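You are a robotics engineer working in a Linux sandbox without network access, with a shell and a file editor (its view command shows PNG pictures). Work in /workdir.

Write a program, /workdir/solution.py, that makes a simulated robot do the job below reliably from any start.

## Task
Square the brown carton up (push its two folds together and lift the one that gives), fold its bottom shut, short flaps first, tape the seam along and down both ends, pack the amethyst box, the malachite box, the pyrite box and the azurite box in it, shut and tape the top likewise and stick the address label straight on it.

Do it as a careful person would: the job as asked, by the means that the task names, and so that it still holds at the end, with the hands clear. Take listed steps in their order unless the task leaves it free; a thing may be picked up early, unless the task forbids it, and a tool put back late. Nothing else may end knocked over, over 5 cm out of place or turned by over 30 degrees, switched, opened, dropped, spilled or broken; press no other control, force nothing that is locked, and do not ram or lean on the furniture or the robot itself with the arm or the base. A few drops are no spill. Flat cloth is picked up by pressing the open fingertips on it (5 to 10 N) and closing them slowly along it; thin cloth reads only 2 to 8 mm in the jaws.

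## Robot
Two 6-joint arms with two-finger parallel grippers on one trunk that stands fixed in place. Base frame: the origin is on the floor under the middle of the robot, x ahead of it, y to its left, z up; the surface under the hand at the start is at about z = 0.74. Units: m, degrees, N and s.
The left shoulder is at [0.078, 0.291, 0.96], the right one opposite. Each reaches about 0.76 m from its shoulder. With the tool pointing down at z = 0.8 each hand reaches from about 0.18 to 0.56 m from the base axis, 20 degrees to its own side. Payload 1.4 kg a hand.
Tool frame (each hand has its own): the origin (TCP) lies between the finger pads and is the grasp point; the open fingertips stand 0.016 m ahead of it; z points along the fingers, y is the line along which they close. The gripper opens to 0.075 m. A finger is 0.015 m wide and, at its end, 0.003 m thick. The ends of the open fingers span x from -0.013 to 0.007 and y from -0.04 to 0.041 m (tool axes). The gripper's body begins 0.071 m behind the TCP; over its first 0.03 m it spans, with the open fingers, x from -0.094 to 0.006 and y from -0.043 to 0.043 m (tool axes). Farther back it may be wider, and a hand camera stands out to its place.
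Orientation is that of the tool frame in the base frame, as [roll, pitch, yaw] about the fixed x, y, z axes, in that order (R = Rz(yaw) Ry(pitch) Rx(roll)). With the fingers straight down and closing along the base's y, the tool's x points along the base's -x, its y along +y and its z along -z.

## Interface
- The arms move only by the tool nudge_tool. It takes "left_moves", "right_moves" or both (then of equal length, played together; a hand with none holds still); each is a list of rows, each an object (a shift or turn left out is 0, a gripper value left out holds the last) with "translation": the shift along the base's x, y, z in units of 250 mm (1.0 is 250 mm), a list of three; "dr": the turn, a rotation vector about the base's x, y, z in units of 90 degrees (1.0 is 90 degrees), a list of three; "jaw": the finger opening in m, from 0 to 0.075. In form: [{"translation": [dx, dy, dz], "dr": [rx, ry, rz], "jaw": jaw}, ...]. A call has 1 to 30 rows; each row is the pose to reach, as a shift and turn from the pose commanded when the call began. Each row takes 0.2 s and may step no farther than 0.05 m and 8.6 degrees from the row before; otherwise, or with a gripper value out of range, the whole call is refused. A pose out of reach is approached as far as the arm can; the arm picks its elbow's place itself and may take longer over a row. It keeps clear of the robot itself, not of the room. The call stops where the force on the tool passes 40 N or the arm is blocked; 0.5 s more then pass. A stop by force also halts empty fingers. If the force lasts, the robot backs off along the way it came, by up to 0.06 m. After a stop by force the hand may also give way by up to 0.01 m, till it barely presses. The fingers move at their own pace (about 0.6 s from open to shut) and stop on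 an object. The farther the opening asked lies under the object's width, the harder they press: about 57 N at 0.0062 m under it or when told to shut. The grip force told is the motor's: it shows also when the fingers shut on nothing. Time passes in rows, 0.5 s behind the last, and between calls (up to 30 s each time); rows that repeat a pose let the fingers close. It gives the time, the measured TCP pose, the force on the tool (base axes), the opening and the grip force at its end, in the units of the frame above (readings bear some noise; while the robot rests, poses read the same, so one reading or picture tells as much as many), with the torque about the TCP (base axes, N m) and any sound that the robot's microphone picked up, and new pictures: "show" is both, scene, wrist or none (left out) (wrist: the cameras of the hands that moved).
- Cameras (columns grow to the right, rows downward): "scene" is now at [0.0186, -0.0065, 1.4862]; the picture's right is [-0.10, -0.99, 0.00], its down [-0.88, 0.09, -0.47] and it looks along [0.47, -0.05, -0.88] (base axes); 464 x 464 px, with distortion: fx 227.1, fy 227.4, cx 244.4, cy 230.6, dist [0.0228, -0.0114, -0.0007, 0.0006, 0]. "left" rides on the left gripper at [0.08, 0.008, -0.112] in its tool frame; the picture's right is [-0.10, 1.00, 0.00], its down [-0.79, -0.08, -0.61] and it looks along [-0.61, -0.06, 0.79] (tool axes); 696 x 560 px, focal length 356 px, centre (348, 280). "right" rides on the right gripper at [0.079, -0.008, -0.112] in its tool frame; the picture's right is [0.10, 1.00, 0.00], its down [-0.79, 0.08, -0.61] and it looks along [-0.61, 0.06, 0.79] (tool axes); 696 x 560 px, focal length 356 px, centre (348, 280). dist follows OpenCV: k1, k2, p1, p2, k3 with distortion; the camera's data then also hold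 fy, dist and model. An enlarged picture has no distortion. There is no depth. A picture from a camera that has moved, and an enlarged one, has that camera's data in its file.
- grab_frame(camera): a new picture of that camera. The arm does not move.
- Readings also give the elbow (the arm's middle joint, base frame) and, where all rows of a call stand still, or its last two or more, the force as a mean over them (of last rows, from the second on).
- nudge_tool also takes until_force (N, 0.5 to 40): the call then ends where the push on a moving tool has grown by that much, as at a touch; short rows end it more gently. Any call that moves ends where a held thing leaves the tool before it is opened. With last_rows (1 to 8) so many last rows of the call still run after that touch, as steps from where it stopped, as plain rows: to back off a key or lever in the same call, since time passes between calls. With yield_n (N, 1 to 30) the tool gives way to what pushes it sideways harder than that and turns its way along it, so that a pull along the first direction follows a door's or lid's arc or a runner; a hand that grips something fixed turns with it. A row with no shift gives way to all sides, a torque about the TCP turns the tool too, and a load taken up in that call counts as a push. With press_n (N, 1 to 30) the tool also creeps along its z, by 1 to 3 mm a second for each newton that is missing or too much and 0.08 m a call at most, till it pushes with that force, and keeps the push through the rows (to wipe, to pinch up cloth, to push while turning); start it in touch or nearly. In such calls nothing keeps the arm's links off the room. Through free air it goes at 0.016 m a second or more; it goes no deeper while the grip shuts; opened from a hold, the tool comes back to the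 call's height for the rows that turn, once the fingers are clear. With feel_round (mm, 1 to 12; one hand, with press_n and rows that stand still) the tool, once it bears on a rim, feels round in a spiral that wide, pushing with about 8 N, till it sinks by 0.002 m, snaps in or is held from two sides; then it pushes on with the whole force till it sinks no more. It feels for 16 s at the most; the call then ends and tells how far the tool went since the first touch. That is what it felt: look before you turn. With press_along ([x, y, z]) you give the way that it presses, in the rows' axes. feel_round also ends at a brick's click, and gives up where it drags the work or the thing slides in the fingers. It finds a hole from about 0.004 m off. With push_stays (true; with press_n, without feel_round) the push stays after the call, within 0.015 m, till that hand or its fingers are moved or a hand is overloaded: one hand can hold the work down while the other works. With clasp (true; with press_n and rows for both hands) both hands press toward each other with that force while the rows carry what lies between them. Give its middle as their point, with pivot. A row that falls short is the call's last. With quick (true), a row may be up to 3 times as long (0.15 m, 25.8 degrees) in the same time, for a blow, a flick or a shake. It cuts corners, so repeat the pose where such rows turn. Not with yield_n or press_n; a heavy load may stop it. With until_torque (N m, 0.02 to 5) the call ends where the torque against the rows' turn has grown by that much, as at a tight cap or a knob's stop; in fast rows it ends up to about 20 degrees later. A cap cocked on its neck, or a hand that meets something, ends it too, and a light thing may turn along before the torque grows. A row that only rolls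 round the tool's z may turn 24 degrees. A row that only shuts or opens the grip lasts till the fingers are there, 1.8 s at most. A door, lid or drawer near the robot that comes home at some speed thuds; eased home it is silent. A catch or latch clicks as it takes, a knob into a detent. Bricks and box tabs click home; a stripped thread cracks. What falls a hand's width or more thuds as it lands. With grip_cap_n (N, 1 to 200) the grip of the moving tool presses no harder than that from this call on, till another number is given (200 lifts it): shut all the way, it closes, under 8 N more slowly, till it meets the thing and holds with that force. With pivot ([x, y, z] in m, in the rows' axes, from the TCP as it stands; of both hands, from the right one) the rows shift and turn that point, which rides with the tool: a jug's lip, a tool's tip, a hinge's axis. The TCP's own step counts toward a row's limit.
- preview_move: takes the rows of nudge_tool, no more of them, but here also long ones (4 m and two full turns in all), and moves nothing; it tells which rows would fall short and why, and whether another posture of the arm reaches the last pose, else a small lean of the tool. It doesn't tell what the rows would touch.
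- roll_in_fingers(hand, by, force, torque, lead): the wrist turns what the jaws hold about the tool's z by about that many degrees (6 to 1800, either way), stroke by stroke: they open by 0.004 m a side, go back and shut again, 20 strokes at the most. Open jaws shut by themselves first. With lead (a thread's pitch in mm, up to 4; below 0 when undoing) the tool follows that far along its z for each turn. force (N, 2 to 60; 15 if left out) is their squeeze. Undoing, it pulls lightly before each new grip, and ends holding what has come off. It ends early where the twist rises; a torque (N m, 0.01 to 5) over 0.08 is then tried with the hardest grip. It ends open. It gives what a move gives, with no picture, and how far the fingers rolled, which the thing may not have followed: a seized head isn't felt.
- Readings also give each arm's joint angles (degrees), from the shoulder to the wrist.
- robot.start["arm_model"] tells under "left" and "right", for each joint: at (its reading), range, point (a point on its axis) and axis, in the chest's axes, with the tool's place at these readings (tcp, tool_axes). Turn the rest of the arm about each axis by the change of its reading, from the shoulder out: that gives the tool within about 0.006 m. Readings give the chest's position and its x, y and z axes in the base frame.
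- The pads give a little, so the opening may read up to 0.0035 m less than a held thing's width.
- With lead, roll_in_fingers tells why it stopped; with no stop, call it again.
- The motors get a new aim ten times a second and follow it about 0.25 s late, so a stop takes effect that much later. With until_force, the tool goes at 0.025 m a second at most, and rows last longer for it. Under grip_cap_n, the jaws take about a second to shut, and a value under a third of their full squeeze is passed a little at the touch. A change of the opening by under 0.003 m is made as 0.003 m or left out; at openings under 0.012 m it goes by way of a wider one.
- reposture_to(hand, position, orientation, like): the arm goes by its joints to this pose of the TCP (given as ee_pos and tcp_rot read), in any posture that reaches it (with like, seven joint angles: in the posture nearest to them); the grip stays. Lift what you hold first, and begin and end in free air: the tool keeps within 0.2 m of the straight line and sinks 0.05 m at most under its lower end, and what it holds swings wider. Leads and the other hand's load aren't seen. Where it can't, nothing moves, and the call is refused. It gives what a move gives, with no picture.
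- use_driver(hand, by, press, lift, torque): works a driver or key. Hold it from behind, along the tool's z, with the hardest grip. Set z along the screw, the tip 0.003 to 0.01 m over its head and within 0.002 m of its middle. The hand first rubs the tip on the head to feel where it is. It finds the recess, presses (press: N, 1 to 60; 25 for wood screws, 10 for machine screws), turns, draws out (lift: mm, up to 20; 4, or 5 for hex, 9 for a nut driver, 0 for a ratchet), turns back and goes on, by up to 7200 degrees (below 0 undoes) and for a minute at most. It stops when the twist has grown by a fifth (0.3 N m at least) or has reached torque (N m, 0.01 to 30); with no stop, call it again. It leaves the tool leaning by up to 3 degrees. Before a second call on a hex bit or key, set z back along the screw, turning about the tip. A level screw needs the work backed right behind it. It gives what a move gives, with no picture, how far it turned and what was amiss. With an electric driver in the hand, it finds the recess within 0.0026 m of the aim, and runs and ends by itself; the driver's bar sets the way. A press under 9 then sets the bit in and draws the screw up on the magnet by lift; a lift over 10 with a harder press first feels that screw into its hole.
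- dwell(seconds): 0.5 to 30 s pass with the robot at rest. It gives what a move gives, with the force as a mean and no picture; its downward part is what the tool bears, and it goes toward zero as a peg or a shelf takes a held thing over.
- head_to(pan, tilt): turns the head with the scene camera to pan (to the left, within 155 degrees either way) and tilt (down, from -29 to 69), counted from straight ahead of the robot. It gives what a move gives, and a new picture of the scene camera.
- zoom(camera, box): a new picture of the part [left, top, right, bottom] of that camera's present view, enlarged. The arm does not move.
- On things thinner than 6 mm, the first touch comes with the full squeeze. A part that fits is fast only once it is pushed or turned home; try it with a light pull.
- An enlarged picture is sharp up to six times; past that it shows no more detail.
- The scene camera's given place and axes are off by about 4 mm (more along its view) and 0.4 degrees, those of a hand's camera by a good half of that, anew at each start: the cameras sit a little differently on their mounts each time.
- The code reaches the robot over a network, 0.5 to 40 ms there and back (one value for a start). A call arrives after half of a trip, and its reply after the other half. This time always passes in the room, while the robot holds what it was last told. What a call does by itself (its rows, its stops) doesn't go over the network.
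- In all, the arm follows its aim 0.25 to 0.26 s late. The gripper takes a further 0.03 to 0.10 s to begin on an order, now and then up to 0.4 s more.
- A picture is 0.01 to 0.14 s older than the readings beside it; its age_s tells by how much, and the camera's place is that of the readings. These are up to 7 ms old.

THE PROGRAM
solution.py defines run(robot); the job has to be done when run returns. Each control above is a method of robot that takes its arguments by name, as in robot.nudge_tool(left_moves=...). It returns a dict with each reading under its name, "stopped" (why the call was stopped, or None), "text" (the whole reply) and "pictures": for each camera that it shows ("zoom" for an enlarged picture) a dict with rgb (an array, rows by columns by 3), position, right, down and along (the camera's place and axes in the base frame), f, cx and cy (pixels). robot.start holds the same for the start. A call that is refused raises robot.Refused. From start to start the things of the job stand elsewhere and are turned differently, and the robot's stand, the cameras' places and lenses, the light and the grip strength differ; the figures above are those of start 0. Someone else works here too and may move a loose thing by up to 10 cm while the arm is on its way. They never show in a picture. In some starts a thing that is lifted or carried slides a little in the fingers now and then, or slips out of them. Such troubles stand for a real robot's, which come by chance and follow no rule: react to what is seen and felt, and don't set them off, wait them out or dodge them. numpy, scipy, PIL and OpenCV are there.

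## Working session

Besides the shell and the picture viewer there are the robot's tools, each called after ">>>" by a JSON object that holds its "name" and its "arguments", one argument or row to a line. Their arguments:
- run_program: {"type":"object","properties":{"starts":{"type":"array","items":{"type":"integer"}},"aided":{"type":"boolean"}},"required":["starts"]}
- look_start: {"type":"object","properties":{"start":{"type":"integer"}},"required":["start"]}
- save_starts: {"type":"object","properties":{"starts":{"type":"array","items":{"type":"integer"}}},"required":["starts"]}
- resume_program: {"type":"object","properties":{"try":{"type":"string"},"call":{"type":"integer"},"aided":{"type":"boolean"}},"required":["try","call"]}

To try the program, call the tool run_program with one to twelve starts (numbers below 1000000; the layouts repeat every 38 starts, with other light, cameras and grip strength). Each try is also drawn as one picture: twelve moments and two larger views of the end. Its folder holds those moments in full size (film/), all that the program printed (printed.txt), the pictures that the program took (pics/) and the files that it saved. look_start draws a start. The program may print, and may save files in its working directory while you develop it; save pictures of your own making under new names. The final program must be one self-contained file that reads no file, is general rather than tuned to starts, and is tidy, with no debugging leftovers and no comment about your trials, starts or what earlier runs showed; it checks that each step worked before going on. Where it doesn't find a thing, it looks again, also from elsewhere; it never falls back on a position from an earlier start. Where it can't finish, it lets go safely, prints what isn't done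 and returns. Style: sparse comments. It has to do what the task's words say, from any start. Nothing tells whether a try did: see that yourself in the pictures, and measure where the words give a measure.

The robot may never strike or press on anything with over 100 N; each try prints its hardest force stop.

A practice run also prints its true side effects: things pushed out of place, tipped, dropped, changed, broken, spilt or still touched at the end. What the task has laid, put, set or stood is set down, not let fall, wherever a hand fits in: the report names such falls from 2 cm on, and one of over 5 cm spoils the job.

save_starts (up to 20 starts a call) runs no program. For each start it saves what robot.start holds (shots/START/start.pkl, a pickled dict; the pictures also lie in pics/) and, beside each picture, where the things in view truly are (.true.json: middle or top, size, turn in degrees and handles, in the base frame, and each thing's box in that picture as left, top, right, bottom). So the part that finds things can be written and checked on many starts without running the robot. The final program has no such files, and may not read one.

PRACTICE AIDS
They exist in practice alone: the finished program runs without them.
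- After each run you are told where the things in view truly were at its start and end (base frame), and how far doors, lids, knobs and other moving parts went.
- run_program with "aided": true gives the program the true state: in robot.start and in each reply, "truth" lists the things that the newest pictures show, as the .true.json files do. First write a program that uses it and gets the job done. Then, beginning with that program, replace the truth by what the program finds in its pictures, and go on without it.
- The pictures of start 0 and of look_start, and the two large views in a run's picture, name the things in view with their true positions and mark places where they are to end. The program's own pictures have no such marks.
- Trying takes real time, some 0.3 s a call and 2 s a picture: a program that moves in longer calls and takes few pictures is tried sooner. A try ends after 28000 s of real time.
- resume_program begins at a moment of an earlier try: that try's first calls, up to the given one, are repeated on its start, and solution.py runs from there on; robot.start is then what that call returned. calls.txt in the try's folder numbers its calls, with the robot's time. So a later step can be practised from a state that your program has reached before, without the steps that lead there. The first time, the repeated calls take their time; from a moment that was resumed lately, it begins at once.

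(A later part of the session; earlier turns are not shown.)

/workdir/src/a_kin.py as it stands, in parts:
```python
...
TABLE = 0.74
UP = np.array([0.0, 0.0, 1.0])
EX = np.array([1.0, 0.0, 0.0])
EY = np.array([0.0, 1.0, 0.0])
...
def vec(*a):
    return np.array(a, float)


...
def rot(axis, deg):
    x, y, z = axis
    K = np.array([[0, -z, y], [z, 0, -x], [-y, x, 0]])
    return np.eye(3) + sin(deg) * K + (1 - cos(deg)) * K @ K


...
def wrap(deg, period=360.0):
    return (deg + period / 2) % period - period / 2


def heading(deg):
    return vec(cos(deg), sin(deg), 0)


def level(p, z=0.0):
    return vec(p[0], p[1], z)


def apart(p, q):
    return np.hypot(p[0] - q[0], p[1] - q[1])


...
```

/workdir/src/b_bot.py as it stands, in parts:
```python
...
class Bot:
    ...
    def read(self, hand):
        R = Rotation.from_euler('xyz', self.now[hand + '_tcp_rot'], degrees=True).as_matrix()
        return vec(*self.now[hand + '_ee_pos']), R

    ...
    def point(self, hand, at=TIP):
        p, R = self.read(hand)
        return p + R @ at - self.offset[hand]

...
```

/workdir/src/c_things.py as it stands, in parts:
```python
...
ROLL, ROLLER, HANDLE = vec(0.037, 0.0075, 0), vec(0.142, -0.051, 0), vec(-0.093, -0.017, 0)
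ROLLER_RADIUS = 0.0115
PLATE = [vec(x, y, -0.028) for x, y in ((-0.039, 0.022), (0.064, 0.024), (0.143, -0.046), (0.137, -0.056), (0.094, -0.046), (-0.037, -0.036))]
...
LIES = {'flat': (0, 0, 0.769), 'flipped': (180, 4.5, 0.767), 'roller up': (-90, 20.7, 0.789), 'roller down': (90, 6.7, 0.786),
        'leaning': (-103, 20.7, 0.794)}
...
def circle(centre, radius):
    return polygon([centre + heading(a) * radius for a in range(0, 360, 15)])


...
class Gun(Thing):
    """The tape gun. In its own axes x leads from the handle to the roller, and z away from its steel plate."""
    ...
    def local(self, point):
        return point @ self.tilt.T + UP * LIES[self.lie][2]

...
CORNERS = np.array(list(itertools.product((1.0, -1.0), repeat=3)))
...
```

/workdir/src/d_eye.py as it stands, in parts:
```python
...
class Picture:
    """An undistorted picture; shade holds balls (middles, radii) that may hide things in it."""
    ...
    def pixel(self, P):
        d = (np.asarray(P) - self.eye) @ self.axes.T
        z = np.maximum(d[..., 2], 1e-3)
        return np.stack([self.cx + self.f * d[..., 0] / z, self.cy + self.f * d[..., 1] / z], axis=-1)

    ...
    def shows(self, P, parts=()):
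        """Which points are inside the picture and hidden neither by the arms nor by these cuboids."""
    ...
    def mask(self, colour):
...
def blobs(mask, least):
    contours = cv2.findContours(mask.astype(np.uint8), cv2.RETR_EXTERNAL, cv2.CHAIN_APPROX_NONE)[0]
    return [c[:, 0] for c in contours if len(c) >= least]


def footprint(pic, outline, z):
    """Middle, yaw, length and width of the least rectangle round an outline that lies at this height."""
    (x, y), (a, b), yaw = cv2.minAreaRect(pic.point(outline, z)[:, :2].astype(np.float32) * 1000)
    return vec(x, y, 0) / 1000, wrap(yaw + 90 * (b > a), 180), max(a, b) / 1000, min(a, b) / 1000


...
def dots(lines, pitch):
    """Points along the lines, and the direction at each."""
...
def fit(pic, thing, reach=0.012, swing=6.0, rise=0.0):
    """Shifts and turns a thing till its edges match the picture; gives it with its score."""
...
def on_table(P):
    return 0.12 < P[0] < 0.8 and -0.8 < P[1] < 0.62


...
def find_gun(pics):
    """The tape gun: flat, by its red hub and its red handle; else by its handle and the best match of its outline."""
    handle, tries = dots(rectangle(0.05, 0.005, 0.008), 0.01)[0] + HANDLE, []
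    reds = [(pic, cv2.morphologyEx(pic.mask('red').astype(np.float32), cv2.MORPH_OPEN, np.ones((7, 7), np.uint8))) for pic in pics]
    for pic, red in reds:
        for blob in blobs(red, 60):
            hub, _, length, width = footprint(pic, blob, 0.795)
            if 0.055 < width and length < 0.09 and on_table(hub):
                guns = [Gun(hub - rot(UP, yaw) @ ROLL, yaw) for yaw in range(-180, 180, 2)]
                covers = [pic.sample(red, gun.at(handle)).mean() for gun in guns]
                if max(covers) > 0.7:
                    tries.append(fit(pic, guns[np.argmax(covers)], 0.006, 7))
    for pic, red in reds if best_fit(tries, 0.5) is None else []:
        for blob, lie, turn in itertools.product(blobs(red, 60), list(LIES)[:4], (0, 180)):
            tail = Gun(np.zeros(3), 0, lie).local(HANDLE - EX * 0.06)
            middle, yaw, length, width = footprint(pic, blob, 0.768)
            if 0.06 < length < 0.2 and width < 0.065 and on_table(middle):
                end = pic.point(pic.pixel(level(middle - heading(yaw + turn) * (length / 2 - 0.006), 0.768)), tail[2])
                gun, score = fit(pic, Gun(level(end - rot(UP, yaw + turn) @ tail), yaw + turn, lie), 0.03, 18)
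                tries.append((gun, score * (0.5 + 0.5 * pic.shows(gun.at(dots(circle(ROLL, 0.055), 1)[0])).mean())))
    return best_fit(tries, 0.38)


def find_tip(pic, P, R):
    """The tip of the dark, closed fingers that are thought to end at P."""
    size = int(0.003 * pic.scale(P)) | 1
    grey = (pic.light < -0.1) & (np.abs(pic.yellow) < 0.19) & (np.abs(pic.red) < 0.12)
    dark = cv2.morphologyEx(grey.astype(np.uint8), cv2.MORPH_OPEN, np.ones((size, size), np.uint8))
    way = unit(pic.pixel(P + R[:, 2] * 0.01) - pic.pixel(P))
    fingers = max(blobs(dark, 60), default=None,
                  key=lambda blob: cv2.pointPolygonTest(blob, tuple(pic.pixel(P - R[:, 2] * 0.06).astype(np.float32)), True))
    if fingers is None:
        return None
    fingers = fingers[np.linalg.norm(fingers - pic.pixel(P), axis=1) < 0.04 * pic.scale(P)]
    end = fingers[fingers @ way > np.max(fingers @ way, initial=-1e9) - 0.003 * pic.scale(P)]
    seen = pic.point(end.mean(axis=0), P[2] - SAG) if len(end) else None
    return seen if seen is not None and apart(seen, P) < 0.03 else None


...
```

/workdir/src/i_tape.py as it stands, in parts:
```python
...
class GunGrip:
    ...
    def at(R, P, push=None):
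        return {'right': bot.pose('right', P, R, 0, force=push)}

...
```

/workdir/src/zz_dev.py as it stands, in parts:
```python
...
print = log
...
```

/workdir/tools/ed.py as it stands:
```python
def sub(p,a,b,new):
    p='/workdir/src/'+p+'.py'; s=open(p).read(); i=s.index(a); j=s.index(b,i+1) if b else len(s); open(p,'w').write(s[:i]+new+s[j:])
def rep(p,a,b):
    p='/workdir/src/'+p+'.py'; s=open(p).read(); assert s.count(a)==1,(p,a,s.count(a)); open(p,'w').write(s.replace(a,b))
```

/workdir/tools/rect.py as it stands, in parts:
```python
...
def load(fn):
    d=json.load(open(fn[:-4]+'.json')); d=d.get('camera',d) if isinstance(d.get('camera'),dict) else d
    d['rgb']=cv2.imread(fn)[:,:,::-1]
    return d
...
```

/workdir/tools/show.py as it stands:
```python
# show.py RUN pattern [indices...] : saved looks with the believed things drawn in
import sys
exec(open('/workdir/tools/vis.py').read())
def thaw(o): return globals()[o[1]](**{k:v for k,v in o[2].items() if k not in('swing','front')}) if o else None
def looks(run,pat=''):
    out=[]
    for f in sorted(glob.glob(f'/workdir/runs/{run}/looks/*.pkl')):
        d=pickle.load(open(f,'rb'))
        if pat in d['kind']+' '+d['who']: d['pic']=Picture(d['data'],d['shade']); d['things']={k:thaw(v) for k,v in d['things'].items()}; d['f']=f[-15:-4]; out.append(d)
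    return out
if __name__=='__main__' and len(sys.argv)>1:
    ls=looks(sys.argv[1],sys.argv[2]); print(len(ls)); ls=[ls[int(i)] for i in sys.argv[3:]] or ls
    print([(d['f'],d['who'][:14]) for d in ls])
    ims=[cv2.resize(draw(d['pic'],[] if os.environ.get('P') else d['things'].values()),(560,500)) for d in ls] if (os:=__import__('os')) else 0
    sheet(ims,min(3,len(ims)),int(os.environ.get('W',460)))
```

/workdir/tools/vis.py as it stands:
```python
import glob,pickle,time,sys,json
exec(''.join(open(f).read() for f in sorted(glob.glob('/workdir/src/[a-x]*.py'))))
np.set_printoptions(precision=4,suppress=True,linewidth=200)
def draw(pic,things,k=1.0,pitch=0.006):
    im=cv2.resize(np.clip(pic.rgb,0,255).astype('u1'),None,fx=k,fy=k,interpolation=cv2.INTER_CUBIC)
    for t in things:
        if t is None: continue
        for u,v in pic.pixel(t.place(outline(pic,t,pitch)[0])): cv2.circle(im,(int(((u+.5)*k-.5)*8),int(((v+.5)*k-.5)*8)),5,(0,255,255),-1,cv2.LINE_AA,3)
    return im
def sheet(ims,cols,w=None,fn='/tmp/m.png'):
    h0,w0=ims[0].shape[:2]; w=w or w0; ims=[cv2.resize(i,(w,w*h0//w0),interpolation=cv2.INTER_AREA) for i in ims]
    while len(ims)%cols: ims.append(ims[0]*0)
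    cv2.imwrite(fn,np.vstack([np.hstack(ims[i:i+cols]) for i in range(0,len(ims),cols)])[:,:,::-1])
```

```bash
cd /workdir; for s in 11 15 18 22 23 24 26 30; do echo "#### $s"; grep -E "^== [2-7]|TROUBLE|FAILED|^end|FORCED|fell|lies|wall|Error|carry -" runs/105_start$s/log.txt | grep -v "forced drop" | grep -vE "^== [345]" | sed -e 's/ t90 W.*//' -e 's/; the commanded.*//' | cut -c1-130; done
```

```text
#### 11
== 2 square_up t=15.3
== 6 tape_end t=335.9
   lies flat [418 -553] 11 G[414 -556 769]y10t0
  FORCED DROP stroke<tape_end R[78 5 15]
     fell G[394 -227 1055]y56t94 C[390 -108 859] y-92
  TROUBLE: not found: tape gun
  TROUBLE: not found: tape gun
  TROUBLE: not found: tape gun
  TROUBLE: not found: tape gun
  TROUBLE: not found: tape gun
  TROUBLE: not found: tape gun
  TROUBLE: not found: tape gun
  TROUBLE: not found: tape gun
FAILED Trouble('gave up')
#### 15
== 2 square_up t=15.4
== 6 tape_end t=308.9
   lies flat [468 -559] 12 G[464 -556 769]y10t0
  FORCED DROP bring<stroke<tape_end R[133 -6 -38]
     fell  C[349 -119 859] y-94
   lies roller up [350 -503] 118 G[348 -498 789]y118t90
   lies flat [461 -451] 100 G[459 -449 769]y100t0
  FORCED DROP carry_gun<stroke<tape_end R[156 16 -85]
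     fell G[382 -328 827]y103t90 C[350 -75 859] y-87
   lies roller up [414 -355] 127 G[382 -328 827]y103t90
   lies roller up [388 -216] 191 G[387 -217 789]y-168t90
   lies roller up [397 -241] 195 G[395 -241 789]y-166t90
   lies flipped [465 -388] 240 G[462 -386 767]y-119t175
   lies roller up [462 -368] 206 G[460 -365 789]y-155t90
   lies flat [417 -251] -167 G[414 -248 769]y-168t0
  FORCED DROP find_bias<stroke<tape_end R[43 1 29]
     fell G[336 -207 1051]y75t92 C[345 -120 859] y-89
   lies roller up [514 -237] -52 G[344 -128 995]y107t90
   lies flat [473 -421] -49 G[468 -420 769]y-50t0
  FORCED DROP travel<travel<stroke<tape_end R[199 7 -111]
     fell G[366 -367 789]y95t90 C[349 -23 859] y-89
   lies flat [371 -379] 83 G[366 -367 789]y95t90
  TROUBLE: the tape gun is not in the fingers
   lies flat [373 -381] 81 G[360 -367 789]y96t90
  TROUBLE: the tape gun is not in the fingers
   lies flat [371 -379] 82 G[362 -367 789]y97t90
  TROUBLE: the tape gun is not in the fingers
   lies flat [365 -380] 84 G[360 -367 789]y96t90
  TROUBLE: the tape gun is not in the fingers
   lies flat [366 -382] 83 G[354 -368 789]y97t90
  TROUBLE: the tape gun is not in the fingers
FAILED Trouble('gave up')
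#### 18
== 2 square_up t=12.7
== 6 tape_end t=293.7
   lies flat [455 -503] 12 G[464 -506 769]y10t0
  FORCED DROP find_bias<stroke<tape_end R[55 5 50]
     fell G[394 -164 1052]y90t90 C[378 -63 859] y-87
   lies flat [590 -171] 17 
  TROUBLE: the tape gun is not where it was
   lies roller up [505 -65] 176 
   lies flat [567 -106] 27 
  FORCED DROP stroke<tape_end R[51 1 11]
     fell G[385 -171 1053]y98t89 C[377 -67 859] y-88
   lies flat [409 -568] 105 G[419 -570 769]y104t0
  FORCED DROP stroke<tape_end R[79 6 13]
     fell G[388 -202 1053]y96t89 C[382 -65 859] y-89
   lies flipped [273 -607] 134 G[279 -608 767]y134t175
   lies roller up [453 -430] 207 G[467 -424 789]y-155t90
   lies flat [410 -302] -175 G[419 -301 769]y-176t0
  FORCED DROP stroke<tape_end R[118 4 -41]
     fell  C[383 -57 859] y-87
   lies flat [507 -519] 82 G[505 -508 789]y101t90
  TROUBLE: the tape gun is not where it was
   lies flat [509 -510] 82 G[505 -508 789]y101t90
  TROUBLE: the tape gun is not where it was
   lies flat [507 -515] 83 G[505 -508 789]y101t90
  TROUBLE: the tape gun is not where it was
   lies flat [507 -517] 82 G[505 -508 789]y101t90
  TROUBLE: the tape gun is not where it was
FAILED Trouble('gave up')
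#### 22
== 2 square_up t=14.3
== 6 tape_end t=281.3
   lies flat [629 -531] 10 
  FORCED DROP stroke<tape_end R[125 -3 -36]
     fell  C[401 -64 859] y-93
   lies flipped [497 -528] 153 G[492 -526 767]y154t175
   lies roller up [515 -372] 206 G[514 -366 789]y-155t90
   lies flat [471 -251] -173 G[466 -249 769]y-174t0
   carry -1
  TROUBLE: a move ended early: stopped in row 30 (right hand): the held thing left the tool
   lies flat [490 -315] 72 G[486 -314 769]y70t0
  FORCED DROP set_on<stroke<tape_end R[93 10 15]
     fell G[397 -198 1047]y74t93 C[391 -68 859] y-90
   lies roller down [348 -432] 265 G[342 -429 786]y-95t90
   lies roller down [428 -426] -66 G[421 -424 786]y-67t90
   lies roller down [495 -387] -38 G[487 -382 786]y-38t90
   lies roller down [436 -439] -65 G[430 -436 786]y-66t90
   lies roller down [353 -459] 265 G[348 -458 786]y-95t90
   lies roller down [442 -455] -63 G[435 -452 786]y-64t90
   lies roller down [362 -480] 268 G[357 -478 786]y-93t90
  TROUBLE: the tape gun cannot be set right
   lies roller down [450 -471] -62 G[443 -468 786]y-62t90
   lies roller down [376 -498] -89 G[370 -495 786]y-89t90
   lies roller down [457 -486] -60 G[450 -482 786]y-60t90
   lies roller down [381 -514] -87 G[376 -511 786]y-88t90
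   lies roller down [465 -500] -58 G[459 -495 786]y-57t90
   lies roller down [393 -531] -84 G[387 -529 786]y-85t90
   lies roller down [477 -512] -54 G[470 -508 786]y-54t90
  TROUBLE: the tape gun cannot be set right
   lies roller down [404 -549] -83 G[397 -545 786]y-83t90
   lies roller down [467 -534] -60 G[461 -529 786]y-60t90
   lies roller down [389 -564] -88 G[383 -561 786]y-89t90
   lies roller down [475 -552] -57 G[468 -546 786]y-58t90
   lies roller down [399 -583] -86 G[393 -580 786]y-87t90
   lies roller down [474 -571] -59 G[467 -564 786]y-60t90
   lies roller down [396 -597] -88 G[390 -595 786]y-89t90
  TROUBLE: the tape gun cannot be set right
   lies roller down [477 -587] -60 G[469 -581 786]y-60t90
   lies roller down [408 -626] -88 G[405 -625 782]y-87t93
   lies flat [501 -610] -78 G[492 -607 769]y-80t0
  FORCED DROP carry_gun<stroke<tape_end R[155 28 -85]
     fell G[498 -400 789]y108t90 C[388 -38 859] y-82
   lies roller up [511 -401] 112 G[498 -400 789]y108t90
   lies flipped [388 -451] 136 G[383 -450 767]y136t176
   lies roller up [512 -373] 204 G[511 -367 789]y-156t90
   lies flat [470 -254] -178 G[465 -253 769]y-179t0
  FORCED DROP travel<travel<stroke<tape_end R[199 4 -113]
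     fell G[408 -320 789]y100t90 C[376 10 859] y-88
   lies flat [422 -329] 84 G[408 -320 789]y100t90
  TROUBLE: the tape gun is not where it was
FAILED Trouble('gave up')
#### 23
== 2 square_up t=16.4
  TROUBLE: a move fell short: row 1 (row 1: the arm would meet the robot's body; short by 0.007 m and 0.0 degrees)
  TROUBLE: a move fell short: row 1 (row 1: the arm would meet the robot's body; short by 0.007 m and 0.0 degrees)
  TROUBLE: a move fell short: row 1 (row 1: the arm would meet the robot's body; short by 0.006 m and 0.0 degrees)
  TROUBLE: a move fell short: row 1 (row 1: the arm would meet the robot's body; short by 0.007 m and 0.0 degrees)
  TROUBLE: a move fell short: row 1 (row 1: the arm would meet the robot's body; short by 0.007 m and 0.0 degrees)
  TROUBLE: a finger slipped off its fold
  TROUBLE: a finger slipped off its fold
  TROUBLE: a finger slipped off its fold
  TROUBLE: a finger slipped off its fold
FAILED Trouble('gave up')
#### 24
== 2 square_up t=14.5
== 6 tape_end t=335.3
   lies flat [377 -472] 18 G[375 -464 769]y17t0
  FORCED DROP find_bias<stroke<tape_end R[41 2 13]
     fell G[372 -184 1053]y80t91 C[378 -96 859] y-90
  TROUBLE: the carton is not as expected
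  TROUBLE: the carton is not as expected
  TROUBLE: the carton is not as expected
  TROUBLE: the carton is not as expected
  TROUBLE: the carton is not as expected
  TROUBLE: the carton is not as expected
  TROUBLE: the carton is not as expected
  TROUBLE: the carton is not as expected
FAILED Trouble('gave up')
#### 26
== 2 square_up t=14.4
== 6 tape_end t=268.0
   lies flat [442 -468] 17 G[440 -465 769]y16t0
  FORCED DROP carry_gun<stroke<tape_end R[199 -1 -112]
     fell G[223 -319 756]y-124t73 C[360 -24 859] y-78
   lies roller down [217 -177] 90 G[223 -320 756]y-124t73
  TROUBLE: a move fell short: row 1 (row 1: joint 6 at its end (1 is at the shoulder); short by 0.024 m and 7.0 degrees)
   lies roller down [217 -178] 90 G[223 -320 755]y-124t73
  TROUBLE: a move fell short: row 1 (row 1: joint 6 at its end (1 is at the shoulder); short by 0.024 m and 7.0 degrees)
   lies roller up [198 -374] 261 G[223 -320 755]y-124t73
  TROUBLE: a move fell short: row 1 (row 1: the arm would meet the robot's body; short by 0.011 m and 8.0 degrees)
   lies roller down [218 -179] 91 G[223 -320 755]y-124t73
  TROUBLE: a move fell short: row 1 (row 1: joint 6 at its end (1 is at the shoulder); short by 0.025 m and 7.0 degrees)
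   lies roller down [218 -177] 91 G[223 -320 755]y-124t73
  TROUBLE: a move fell short: row 1 (row 1: joint 6 at its end (1 is at the shoulder); short by 0.025 m and 7.0 degrees)
   lies roller down [217 -178] 90 G[223 -320 755]y-124t73
  TROUBLE: a move fell short: row 1 (row 1: joint 6 at its end (1 is at the shoulder); short by 0.024 m and 7.0 degrees)
   lies roller up [197 -373] 261 G[222 -320 755]y-124t73
  TROUBLE: a move fell short: row 1 (row 1: the arm would meet the robot's body; short by 0.015 m and 8.0 degrees)
   lies roller up [198 -373] 262 G[222 -320 755]y-124t73
  TROUBLE: a move fell short: row 1 (row 1: the arm would meet the robot's body; short by 0.015 m and 8.0 degrees)
FAILED Trouble('gave up')
#### 30
== 2 square_up t=14.4
  TROUBLE: a move ended early: stopped in row 5 (left hand): the held thing left the tool
  TROUBLE: a move ended early: stopped in row 5 (left hand): the held thing left the tool
== 6 tape_end t=516.3
   lies flat [410 -514] -8 G[408 -503 769]y-14t0
  FORCED DROP find_bias<stroke<tape_end R[40 23 34]
     fell G[396 -201 1058]y39t96 C[367 -104 859] y-89
   lies flat [390 -423] 174 G[388 -412 769]y173t0
  FORCED DROP set_on<stroke<tape_end R[67 12 24]
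     fell G[360 -225 1061]y30t91 C[348 -94 859] y-90
  TROUBLE: not found: tape gun
  TROUBLE: not found: tape gun
  TROUBLE: not found: tape gun
  TROUBLE: not found: tape gun
  TROUBLE: not found: tape gun
  TROUBLE: not found: tape gun
  TROUBLE: not found: tape gun
FAILED Trouble('gave up')
```

```bash
cd /workdir && for d in runs/09*_start* runs/10[0-5]*_start*; do [ -f $d/log.txt ] || continue; if grep -q "right hand): the held thing left" $d/log.txt; then echo "### ${d##*/} $(grep -h 'right hand): the held thing left' $d/log.txt | grep -oE 'row [0-9]+' | tr '\n' ' ')"; grep -B2 -E "r\[[^]]*\] e\[0 0 0\] w[0-9] .*R\[|(put_gun|move_gun|carry_gun|take_gun).* e\[0 0 0\] w[0-9] " $d/moves.txt | cut -c1-135 | sed -e 's/ C\[.*//' ; fi; done
```

```text
### 092_start8 row 4 
464 find_bias<stroke<tape_end r[414 -164 1109] e[-2 2 -24] w22 R[22 3 9]
466 find_bias<stroke<tape_end r[426 -304 1137] e[-3 4 -39] w22 R[167 4 37]
468 stroke<tape_end r[428 -269 1109] e[0 0 0] w0 R[133 31 8]
### 093_start14 row 1 
### 093_start17 row 7 
### 093_start33 row 16 
367 grip<take_gun<tape_end r[515 -497 753] e[2 -3 1] w22 
368 take_gun<tape_end r[515 -496 778] e[-13 -4 -25] w22 R[303 277 -114]
372 travel<travel<stroke<tape_end r[508 -390 1064] e[0 0 0] w0 R[141 86 65]
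### 093_start7 row 5 
### 096_start17 row 20 
938 grip<take_gun<tape_end r[418 -462 742] e[1 -2 -0] w22 
940 take_gun<tape_end r[417 -461 769] e[-13 -4 -18] w22 R[293 194 -54]
944 travel<travel<stroke<tape_end r[444 -368 1086] e[0 0 0] w0 R[168 34 101]
### 096_start5 row 11 
906 grip<take_gun<tape_end r[500 -547 754] e[-0 -1 1] w22 
907 take_gun<tape_end r[499 -544 777] e[-15 -1 -28] w22 R[296 323 -48]
910 travel<travel<stroke<tape_end r[495 -472 991] e[0 0 0] w0 R[152 175 128]
### 096_start6 row 24 
557 grip<take_gun<tape_end r[419 -584 749] e[2 -1 -0] w22   y87 t90 W92 B101/?/?/? T0/?/?/? 
559 take_gun<tape_end r[420 -582 777] e[-9 -1 -21] w22 R[343 229 -114]  y87 t90 W92 B101/?/?/? T0/?/?/? 
564 travel<travel<stroke<tape_end r[396 -397 1167] e[0 0 0] w0 R[208 31 73]
### 096_start9 row 2 
341 set_on<stroke<tape_end r[360 -256 1121] e[3 3 22] w22 l[340 -127 917] e[29 -59 88] w38 R[67 4 21]
344 stroke<tape_end r[357 -319 1097] e[-7 -1 -34] w22 l[340 -127 917] e[29 -59 88] w38 R[129 -3 -3]
346 bring<stroke<tape_end r[366 -321 1101] e[0 0 0] w0 l[342 -135 925] e[0 0 0] w38 R[129 38 0]
### 103_start6 row 30 
666 grip<take_gun<tape_end r[424 -586 750] e[2 -2 1] w22  G[448 -515 769]y44t0
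667 take_gun<tape_end r[424 -585 777] e[-10 -4 -20] w22 R[349 235 -114] G[448 -515 794]y45t1
673 carry_gun<stroke<tape_end r[391 -377 1026] e[0 0 0] w0 R[206 36 -74] G[334 -248 769]y86t180
### 104_start6 row 14 row 11 
698 bring<set_on<stroke<tape_end r[382 -238 1138] e[-2 -2 -31] w22 l[367 -94 918] e[39 -46 86] w35 R[68 9 38] 
700 set_on<stroke<tape_end r[379 -234 1122] e[5 5 22] w22 l[368 -94 918] e[39 -47 86] w35 R[70 1 22] 
704 stroke<tape_end r[382 -297 1131] e[0 0 0] w0 l[372 -99 927] e[0 0 0] w35 R[131 23 30] 
--
821 stroke<tape_end r[381 -140 1166] e[-2 4 -28] w22 R[-29 11 67] 
824 stroke<tape_end r[375 -362 1169] e[-3 3 -39] w22 R[196 10 68] 
827 carry_gun<put_gun<tape_end r[445 -431 965] e[0 0 0] w0 R[158 72 -66] G[501 -317 789]y155t90
### 105_start22 row 30 
460 grip<take_gun<tape_end r[526 -522 753] e[-1 -0 -3] w22  G[552 -475 769]y40t0  y-92 t90 W? B?/100/?/? T?/0/?/? 
462 take_gun<tape_end r[523 -519 776] e[-18 -0 -33] w22 R[345 296 -115] G[548 -472 791]y40t1  y-92 t90 W? B?/100/?/? T?/0/?/? 
469 carry_gun<stroke<tape_end r[434 -319 1024] e[0 0 0] w0 R[189 35 -70] G[479 -309 782]y90t9
```

```bash
cd /workdir && cat > /tmp/g6.py <<'EOF'
import sys; ARGS=sys.argv[1:]; sys.argv=sys.argv[:1]
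exec(open('/workdir/tools/show.py').read())
import time
seen=set(); cases=[]
for run in sorted(glob.glob('/workdir/runs/10[1-5]_start*')+glob.glob('/workdir/runs/096_start*')):
    for f in sorted(glob.glob(run+'/looks/*.pkl')):
        d=pickle.load(open(f,'rb'))
        if d['kind']!='scene' or not any(k in d['who'] for k in ('see_gun','look_round')): continue
        t=next((t for t in d['now'].get('truth') or [] if 'gun' in t['name']),None)
        if t is None or t['centre'][2]>0.8 or t['centre'][2]<0.76: continue
        key=(run,*np.round(t['centre'][:2],2),round(t['yaw']/5))
        if key in seen: continue
        pic=Picture(d['data'],d['shade']); c=vec(*t['centre'])
        if not pic.shows(np.array([c+heading(t['yaw'])*a for a in (-0.12,0,0.09)])).all(): continue
        seen.add(key); cases.append((f,t))
pickle.dump(cases,open('/workdir/tools/guncases.pkl','wb')); print(len(cases))
EOF
python3 /tmp/g6.py
cat > /tmp/g7.py <<'EOF'
import sys; ARGS=sys.argv[1:]; sys.argv=sys.argv[:1]
exec(open('/workdir/tools/show.py').read())
cases=pickle.load(open('/workdir/tools/guncases.pkl','rb'))[int(ARGS[0])::2]
LAST=[]
_bf=best_fit
def best_fit(tries,least):
    LAST[:]=tries
    return None if least==0.5 else _bf(tries,least)
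for f,t in cases:
    d=pickle.load(open(f,'rb')); pic=Picture(d['data'],d['shade'])
    lie='flat' if t['tilt']<30 else 'flipped' if t['tilt']>150 else 'roller up' if t['centre'][2]>0.7875 else 'roller down'
    g=find_gun([pic]); ok=lambda g:g.lie==lie and apart(g.centre,t['centre'])<0.03 and abs(wrap(g.yaw-t['yaw']))<10
    good=max([s for k,s in LAST if ok(k)],default=0); bad=max([(s,k.lie) for k,s in LAST if not ok(k) and k.lie!=lie],default=(0,''))
    print('OK ' if g and ok(g) else 'BAD',f[14:26],f[-7:-4],lie,round(t['yaw']),f'{good:.2f} | {bad[0]:.2f} {bad[1]}',flush=True)
EOF
(python3 /tmp/g7.py 0 > /tmp/a.txt & python3 /tmp/g7.py 1 > /tmp/b.txt; wait); cat /tmp/a.txt /tmp/b.txt | awk '{k=$4; if($4=="roller")k=$4$5; print k, $0}' | sort | cut -d' ' -f2- | awk '{print}' | grep -vE "OK .* flat -?[0-9]+ 0\.[6-9]. \| 0\.[0-5]" | grep -vE "OK .*(flipped|roller (up|down)) -?[0-9]+ 0\.[6-9]. \| 0\.[0-4]"; cat /tmp/a.txt /tmp/b.txt | grep -c OK;  cat /tmp/a.txt /tmp/b.txt | awk '$4=="flat"{print $6}' | sort | tr '\n' ' '
```

```text
107
OK  096_start6/l 082 flipped 81 0.66 | 0.51 roller down
OK  105_start22/ 040 flipped 154 0.58 | 0.41 roller up
OK  105_start22/ 074 roller down -95 0.67 | 0.50 roller up
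OK  105_start22/ 075 roller down -67 0.66 | 0.51 roller up
OK  105_start22/ 077 roller down -66 0.65 | 0.54 roller up
OK  105_start22/ 078 roller down -95 0.63 | 0.51 roller up
OK  105_start22/ 079 roller down -64 0.67 | 0.51 roller up
OK  105_start22/ 080 roller down -93 0.63 | 0.54 roller up
OK  105_start22/ 081 roller down -62 0.67 | 0.51 roller up
OK  105_start22/ 087 roller down -89 0.64 | 0.54 roller up
OK  105_start22/ 088 roller down -60 0.66 | 0.51 roller up
OK  105_start22/ 089 roller down -88 0.65 | 0.53 roller up
OK  105_start22/ 091 roller down -85 0.65 | 0.54 roller up
OK  105_start22/ 092 roller down -54 0.69 | 0.50 roller up
OK  105_start22/ 093 roller down -83 0.66 | 0.54 roller up
OK  105_start22/ 099 roller down -60 0.67 | 0.52 roller up
OK  105_start22/ 100 roller down -89 0.68 | 0.54 roller up
OK  105_start22/ 101 roller down -58 0.67 | 0.50 roller up
OK  105_start22/ 102 roller down -87 0.68 | 0.52 roller up
OK  105_start22/ 104 roller down -89 0.68 | 0.54 roller up
OK  105_start22/ 105 roller down -60 0.68 | 0.51 roller up
OK  105_start22/ 111 roller down -87 0.57 | 0.55 roller up
BAD 105_start15/ 054 roller up -168 0.00 | 0.00 
BAD 105_start15/ 107 roller up 95 0.36 | 0.40 flat
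BAD 105_start15/ 113 roller up 96 0.00 | 0.40 flat
BAD 105_start15/ 131 roller up 97 0.00 | 0.39 flat
BAD 105_start18/ 115 roller up 101 0.00 | 0.40 flat
BAD 105_start22/ 122 roller up 108 0.00 | 0.36 flat
BAD 105_start22/ 146 roller up 100 0.00 | 0.42 flat
OK  096_start17/ 116 roller up 153 0.56 | 0.36 roller down
OK  101_start6/l 019 roller up -45 0.73 | 0.72 roller down
OK  103_start6/l 022 roller up -55 0.70 | 0.59 roller down
OK  104_start6/l 006 roller up -152 0.57 | 0.41 flipped
OK  104_start6/l 030 roller up 170 0.58 | 0.34 flipped
OK  104_start6/l 031 roller up -180 0.41 | 0.33 flipped
OK  105_start15/ 067 roller up -166 0.59 | 0.37 flipped
OK  105_start15/ 070 roller up -155 0.59 | 0.37 flat
OK  105_start18/ 102 roller up -155 0.49 | 0.37 flat
OK  105_start22/ 042 roller up -155 0.51 | 0.35 flipped
100
0.64 0.70 0.73 0.74 0.75 0.75 0.75 0.75 0.75 0.75 0.75 0.75 0.76 0.76 0.76 0.76 0.76 0.76 0.76 0.77 0.77 0.77 0.77 0.77 0.77 0.77 0.77 0.78 0.78 0.78 0.79 0.79 0.79 0.79 0.79 0.79 0.79 0.79 0.79 0.79 0.79 0.80 0.80 0.80 0.81 0.81 0.82 
```

```bash
cd /workdir && cat > /tmp/g8.py <<'EOF'
import sys; ARGS=sys.argv[1:]; sys.argv=sys.argv[:1]
exec(open('/workdir/tools/show.py').read())
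cases=pickle.load(open('/workdir/tools/guncases.pkl','rb')); ims=[]
for f,t in cases:
    if (f[14:25],f[-7:-4]) not in (('105_start15','054'),('105_start15','113'),('105_start18','115'),('104_start6/','031')): continue
    d=pickle.load(open(f,'rb')); pic=Picture(d['data'],d['shade'])
    g,s=fit(pic,Gun(level(vec(*t['centre'])),t['yaw'],'roller up'),0.02,4); print(f[14:],s)
    im=draw(pic,[g],1,0.006); red=cv2.morphologyEx(pic.mask('red').astype(np.uint8), cv2.MORPH_OPEN, np.ones((7, 7), np.uint8))
    cv2.drawContours(im,cv2.findContours(red,cv2.RETR_EXTERNAL,cv2.CHAIN_APPROX_NONE)[0],-1,(255,255,0),2); ims.append(im)
sheet(ims,4,450)
EOF
python3 /tmp/g8.py
```

```text
104_start6/looks/00877.8_031.pkl 0.5967595568850355
105_start15/looks/00487.0_054.pkl 0.3775671520065976
105_start15/looks/00804.7_113.pkl 0.6566773696939293
105_start18/looks/00831.2_115.pkl 0.6628583062233345
```

View /tmp/m.png

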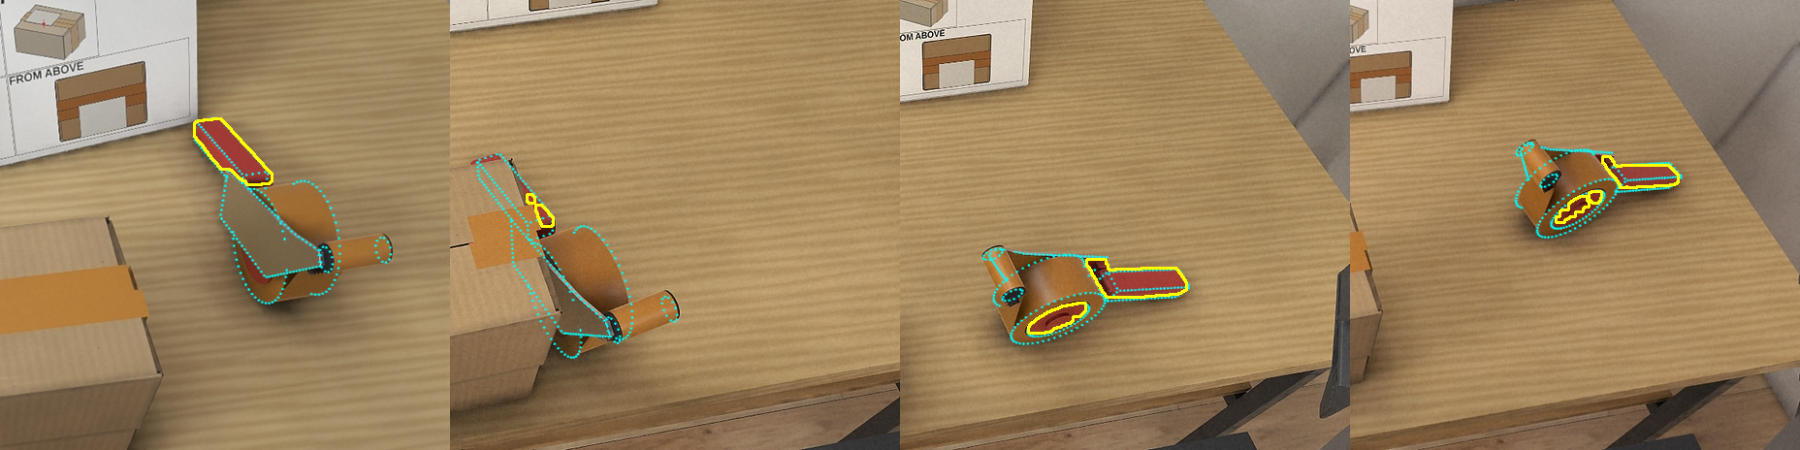

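```bash
cd /workdir && python3 - <<'EOF'
exec(open('tools/ed.py').read())
sub('d_eye','    for pic, red in reds if best_fit(tries, 0.5)','def find_tip','''    for pic, red in reds if best_fit(tries, 0.62) is None else []:
        for blob, lie, sign in itertools.product(blobs(red, 60), list(LIES)[:4], (1, -1)):
            middle, yaw, length, width = footprint(pic, blob, 0.768)
            if 0.06 < length < 0.2 and width < 0.065 and on_table(middle):
                ends = {s: Gun(np.zeros(3), 0, lie).local(HANDLE + EX * 0.06 * s) for s in (-1, 1)}
                tail, neck = (pic.point(pic.pixel(level(middle + heading(yaw) * sign * s * (length / 2 - 0.008), 0.768)), end[2])
                              for s, end in ends.items())
                yaw = np.degrees(np.arctan2(*(neck - tail)[1::-1]))
                gun, score = fit(pic, Gun(level(tail - rot(UP, yaw) @ ends[-1]), yaw, lie), 0.03, 20)
                tries.append((gun, score * (0.5 + 0.5 * pic.shows(gun.at(dots(circle(ROLL, 0.055), 1)[0])).mean())))
    return best_fit(tries, 0.45)


''')
EOF
sed -i 's/least==0.5/least==0.62/' /tmp/g7.py
(python3 /tmp/g7.py 0 > /tmp/a.txt & python3 /tmp/g7.py 1 > /tmp/b.txt; wait); cat /tmp/a.txt /tmp/b.txt | grep -vE "OK .* -?[0-9]+ 0\.[6-9]. \| 0\.[0-5]"; cat /tmp/a.txt /tmp/b.txt | grep -c OK
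cat > /tmp/h1.py <<'EOF'
import sys; sys.argv=sys.argv[:1]
exec(open('/workdir/tools/vis.py').read())
H=[ROLL+heading(a)*0.055+UP*z for a in range(0,360,5) for z in (-0.025,0.025)]+PLATE+[ROLLER+heading(a)*ROLLER_RADIUS+UP*z for a in range(0,360,30) for z in (-0.025,0.027)]+[HANDLE+c*vec(0.06,0.011,0.013) for c in CORNERS]
H=np.array(H)
for roll in (0,180,-90,90,-103,-40,-45,40,45):
    out=[]
    for pitch in np.arange(-10,26,0.5):
        R=rot(EY,-pitch)@rot(EX,roll); z=H@R.T; out.append((TABLE-z[:,2].min()+(R@vec(0.02,-0.005,-0.003))[2],pitch,TABLE-z[:,2].min(),(R@vec(-0.07,-0.017,0))[2]))
    c,p,h,hz=min(out); print(roll,p,round(h,4),'handle',round(h+hz,4))
EOF
python3 /tmp/h1.py
```

```text
OK  096_start17/ 116 roller up 153 0.56 | 0.37 roller down
OK  104_start6/l 030 roller up 170 0.58 | 0.33 flipped
OK  105_start15/ 067 roller up -166 0.58 | 0.37 roller down
OK  105_start22/ 040 flipped 154 0.58 | 0.41 roller up
OK  105_start22/ 111 roller down -87 0.57 | 0.55 roller up
OK  101_start6/l 019 roller up -45 0.73 | 0.71 roller down
BAD 105_start15/ 054 roller up -168 0.00 | 0.00 
106
0 0.0 0.768 handle 0.768
180 1.0 0.7653 handle 0.7641
-90 20.5 0.7891 handle 0.7805
90 6.5 0.786 handle 0.7612
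-103 21.0 0.7926 handle 0.7829
-40 16.5 0.7898 handle 0.7804
-45 17.5 0.7914 handle 0.7818
40 5.0 0.7876 handle 0.7707
45 5.5 0.7886 handle 0.7699
```

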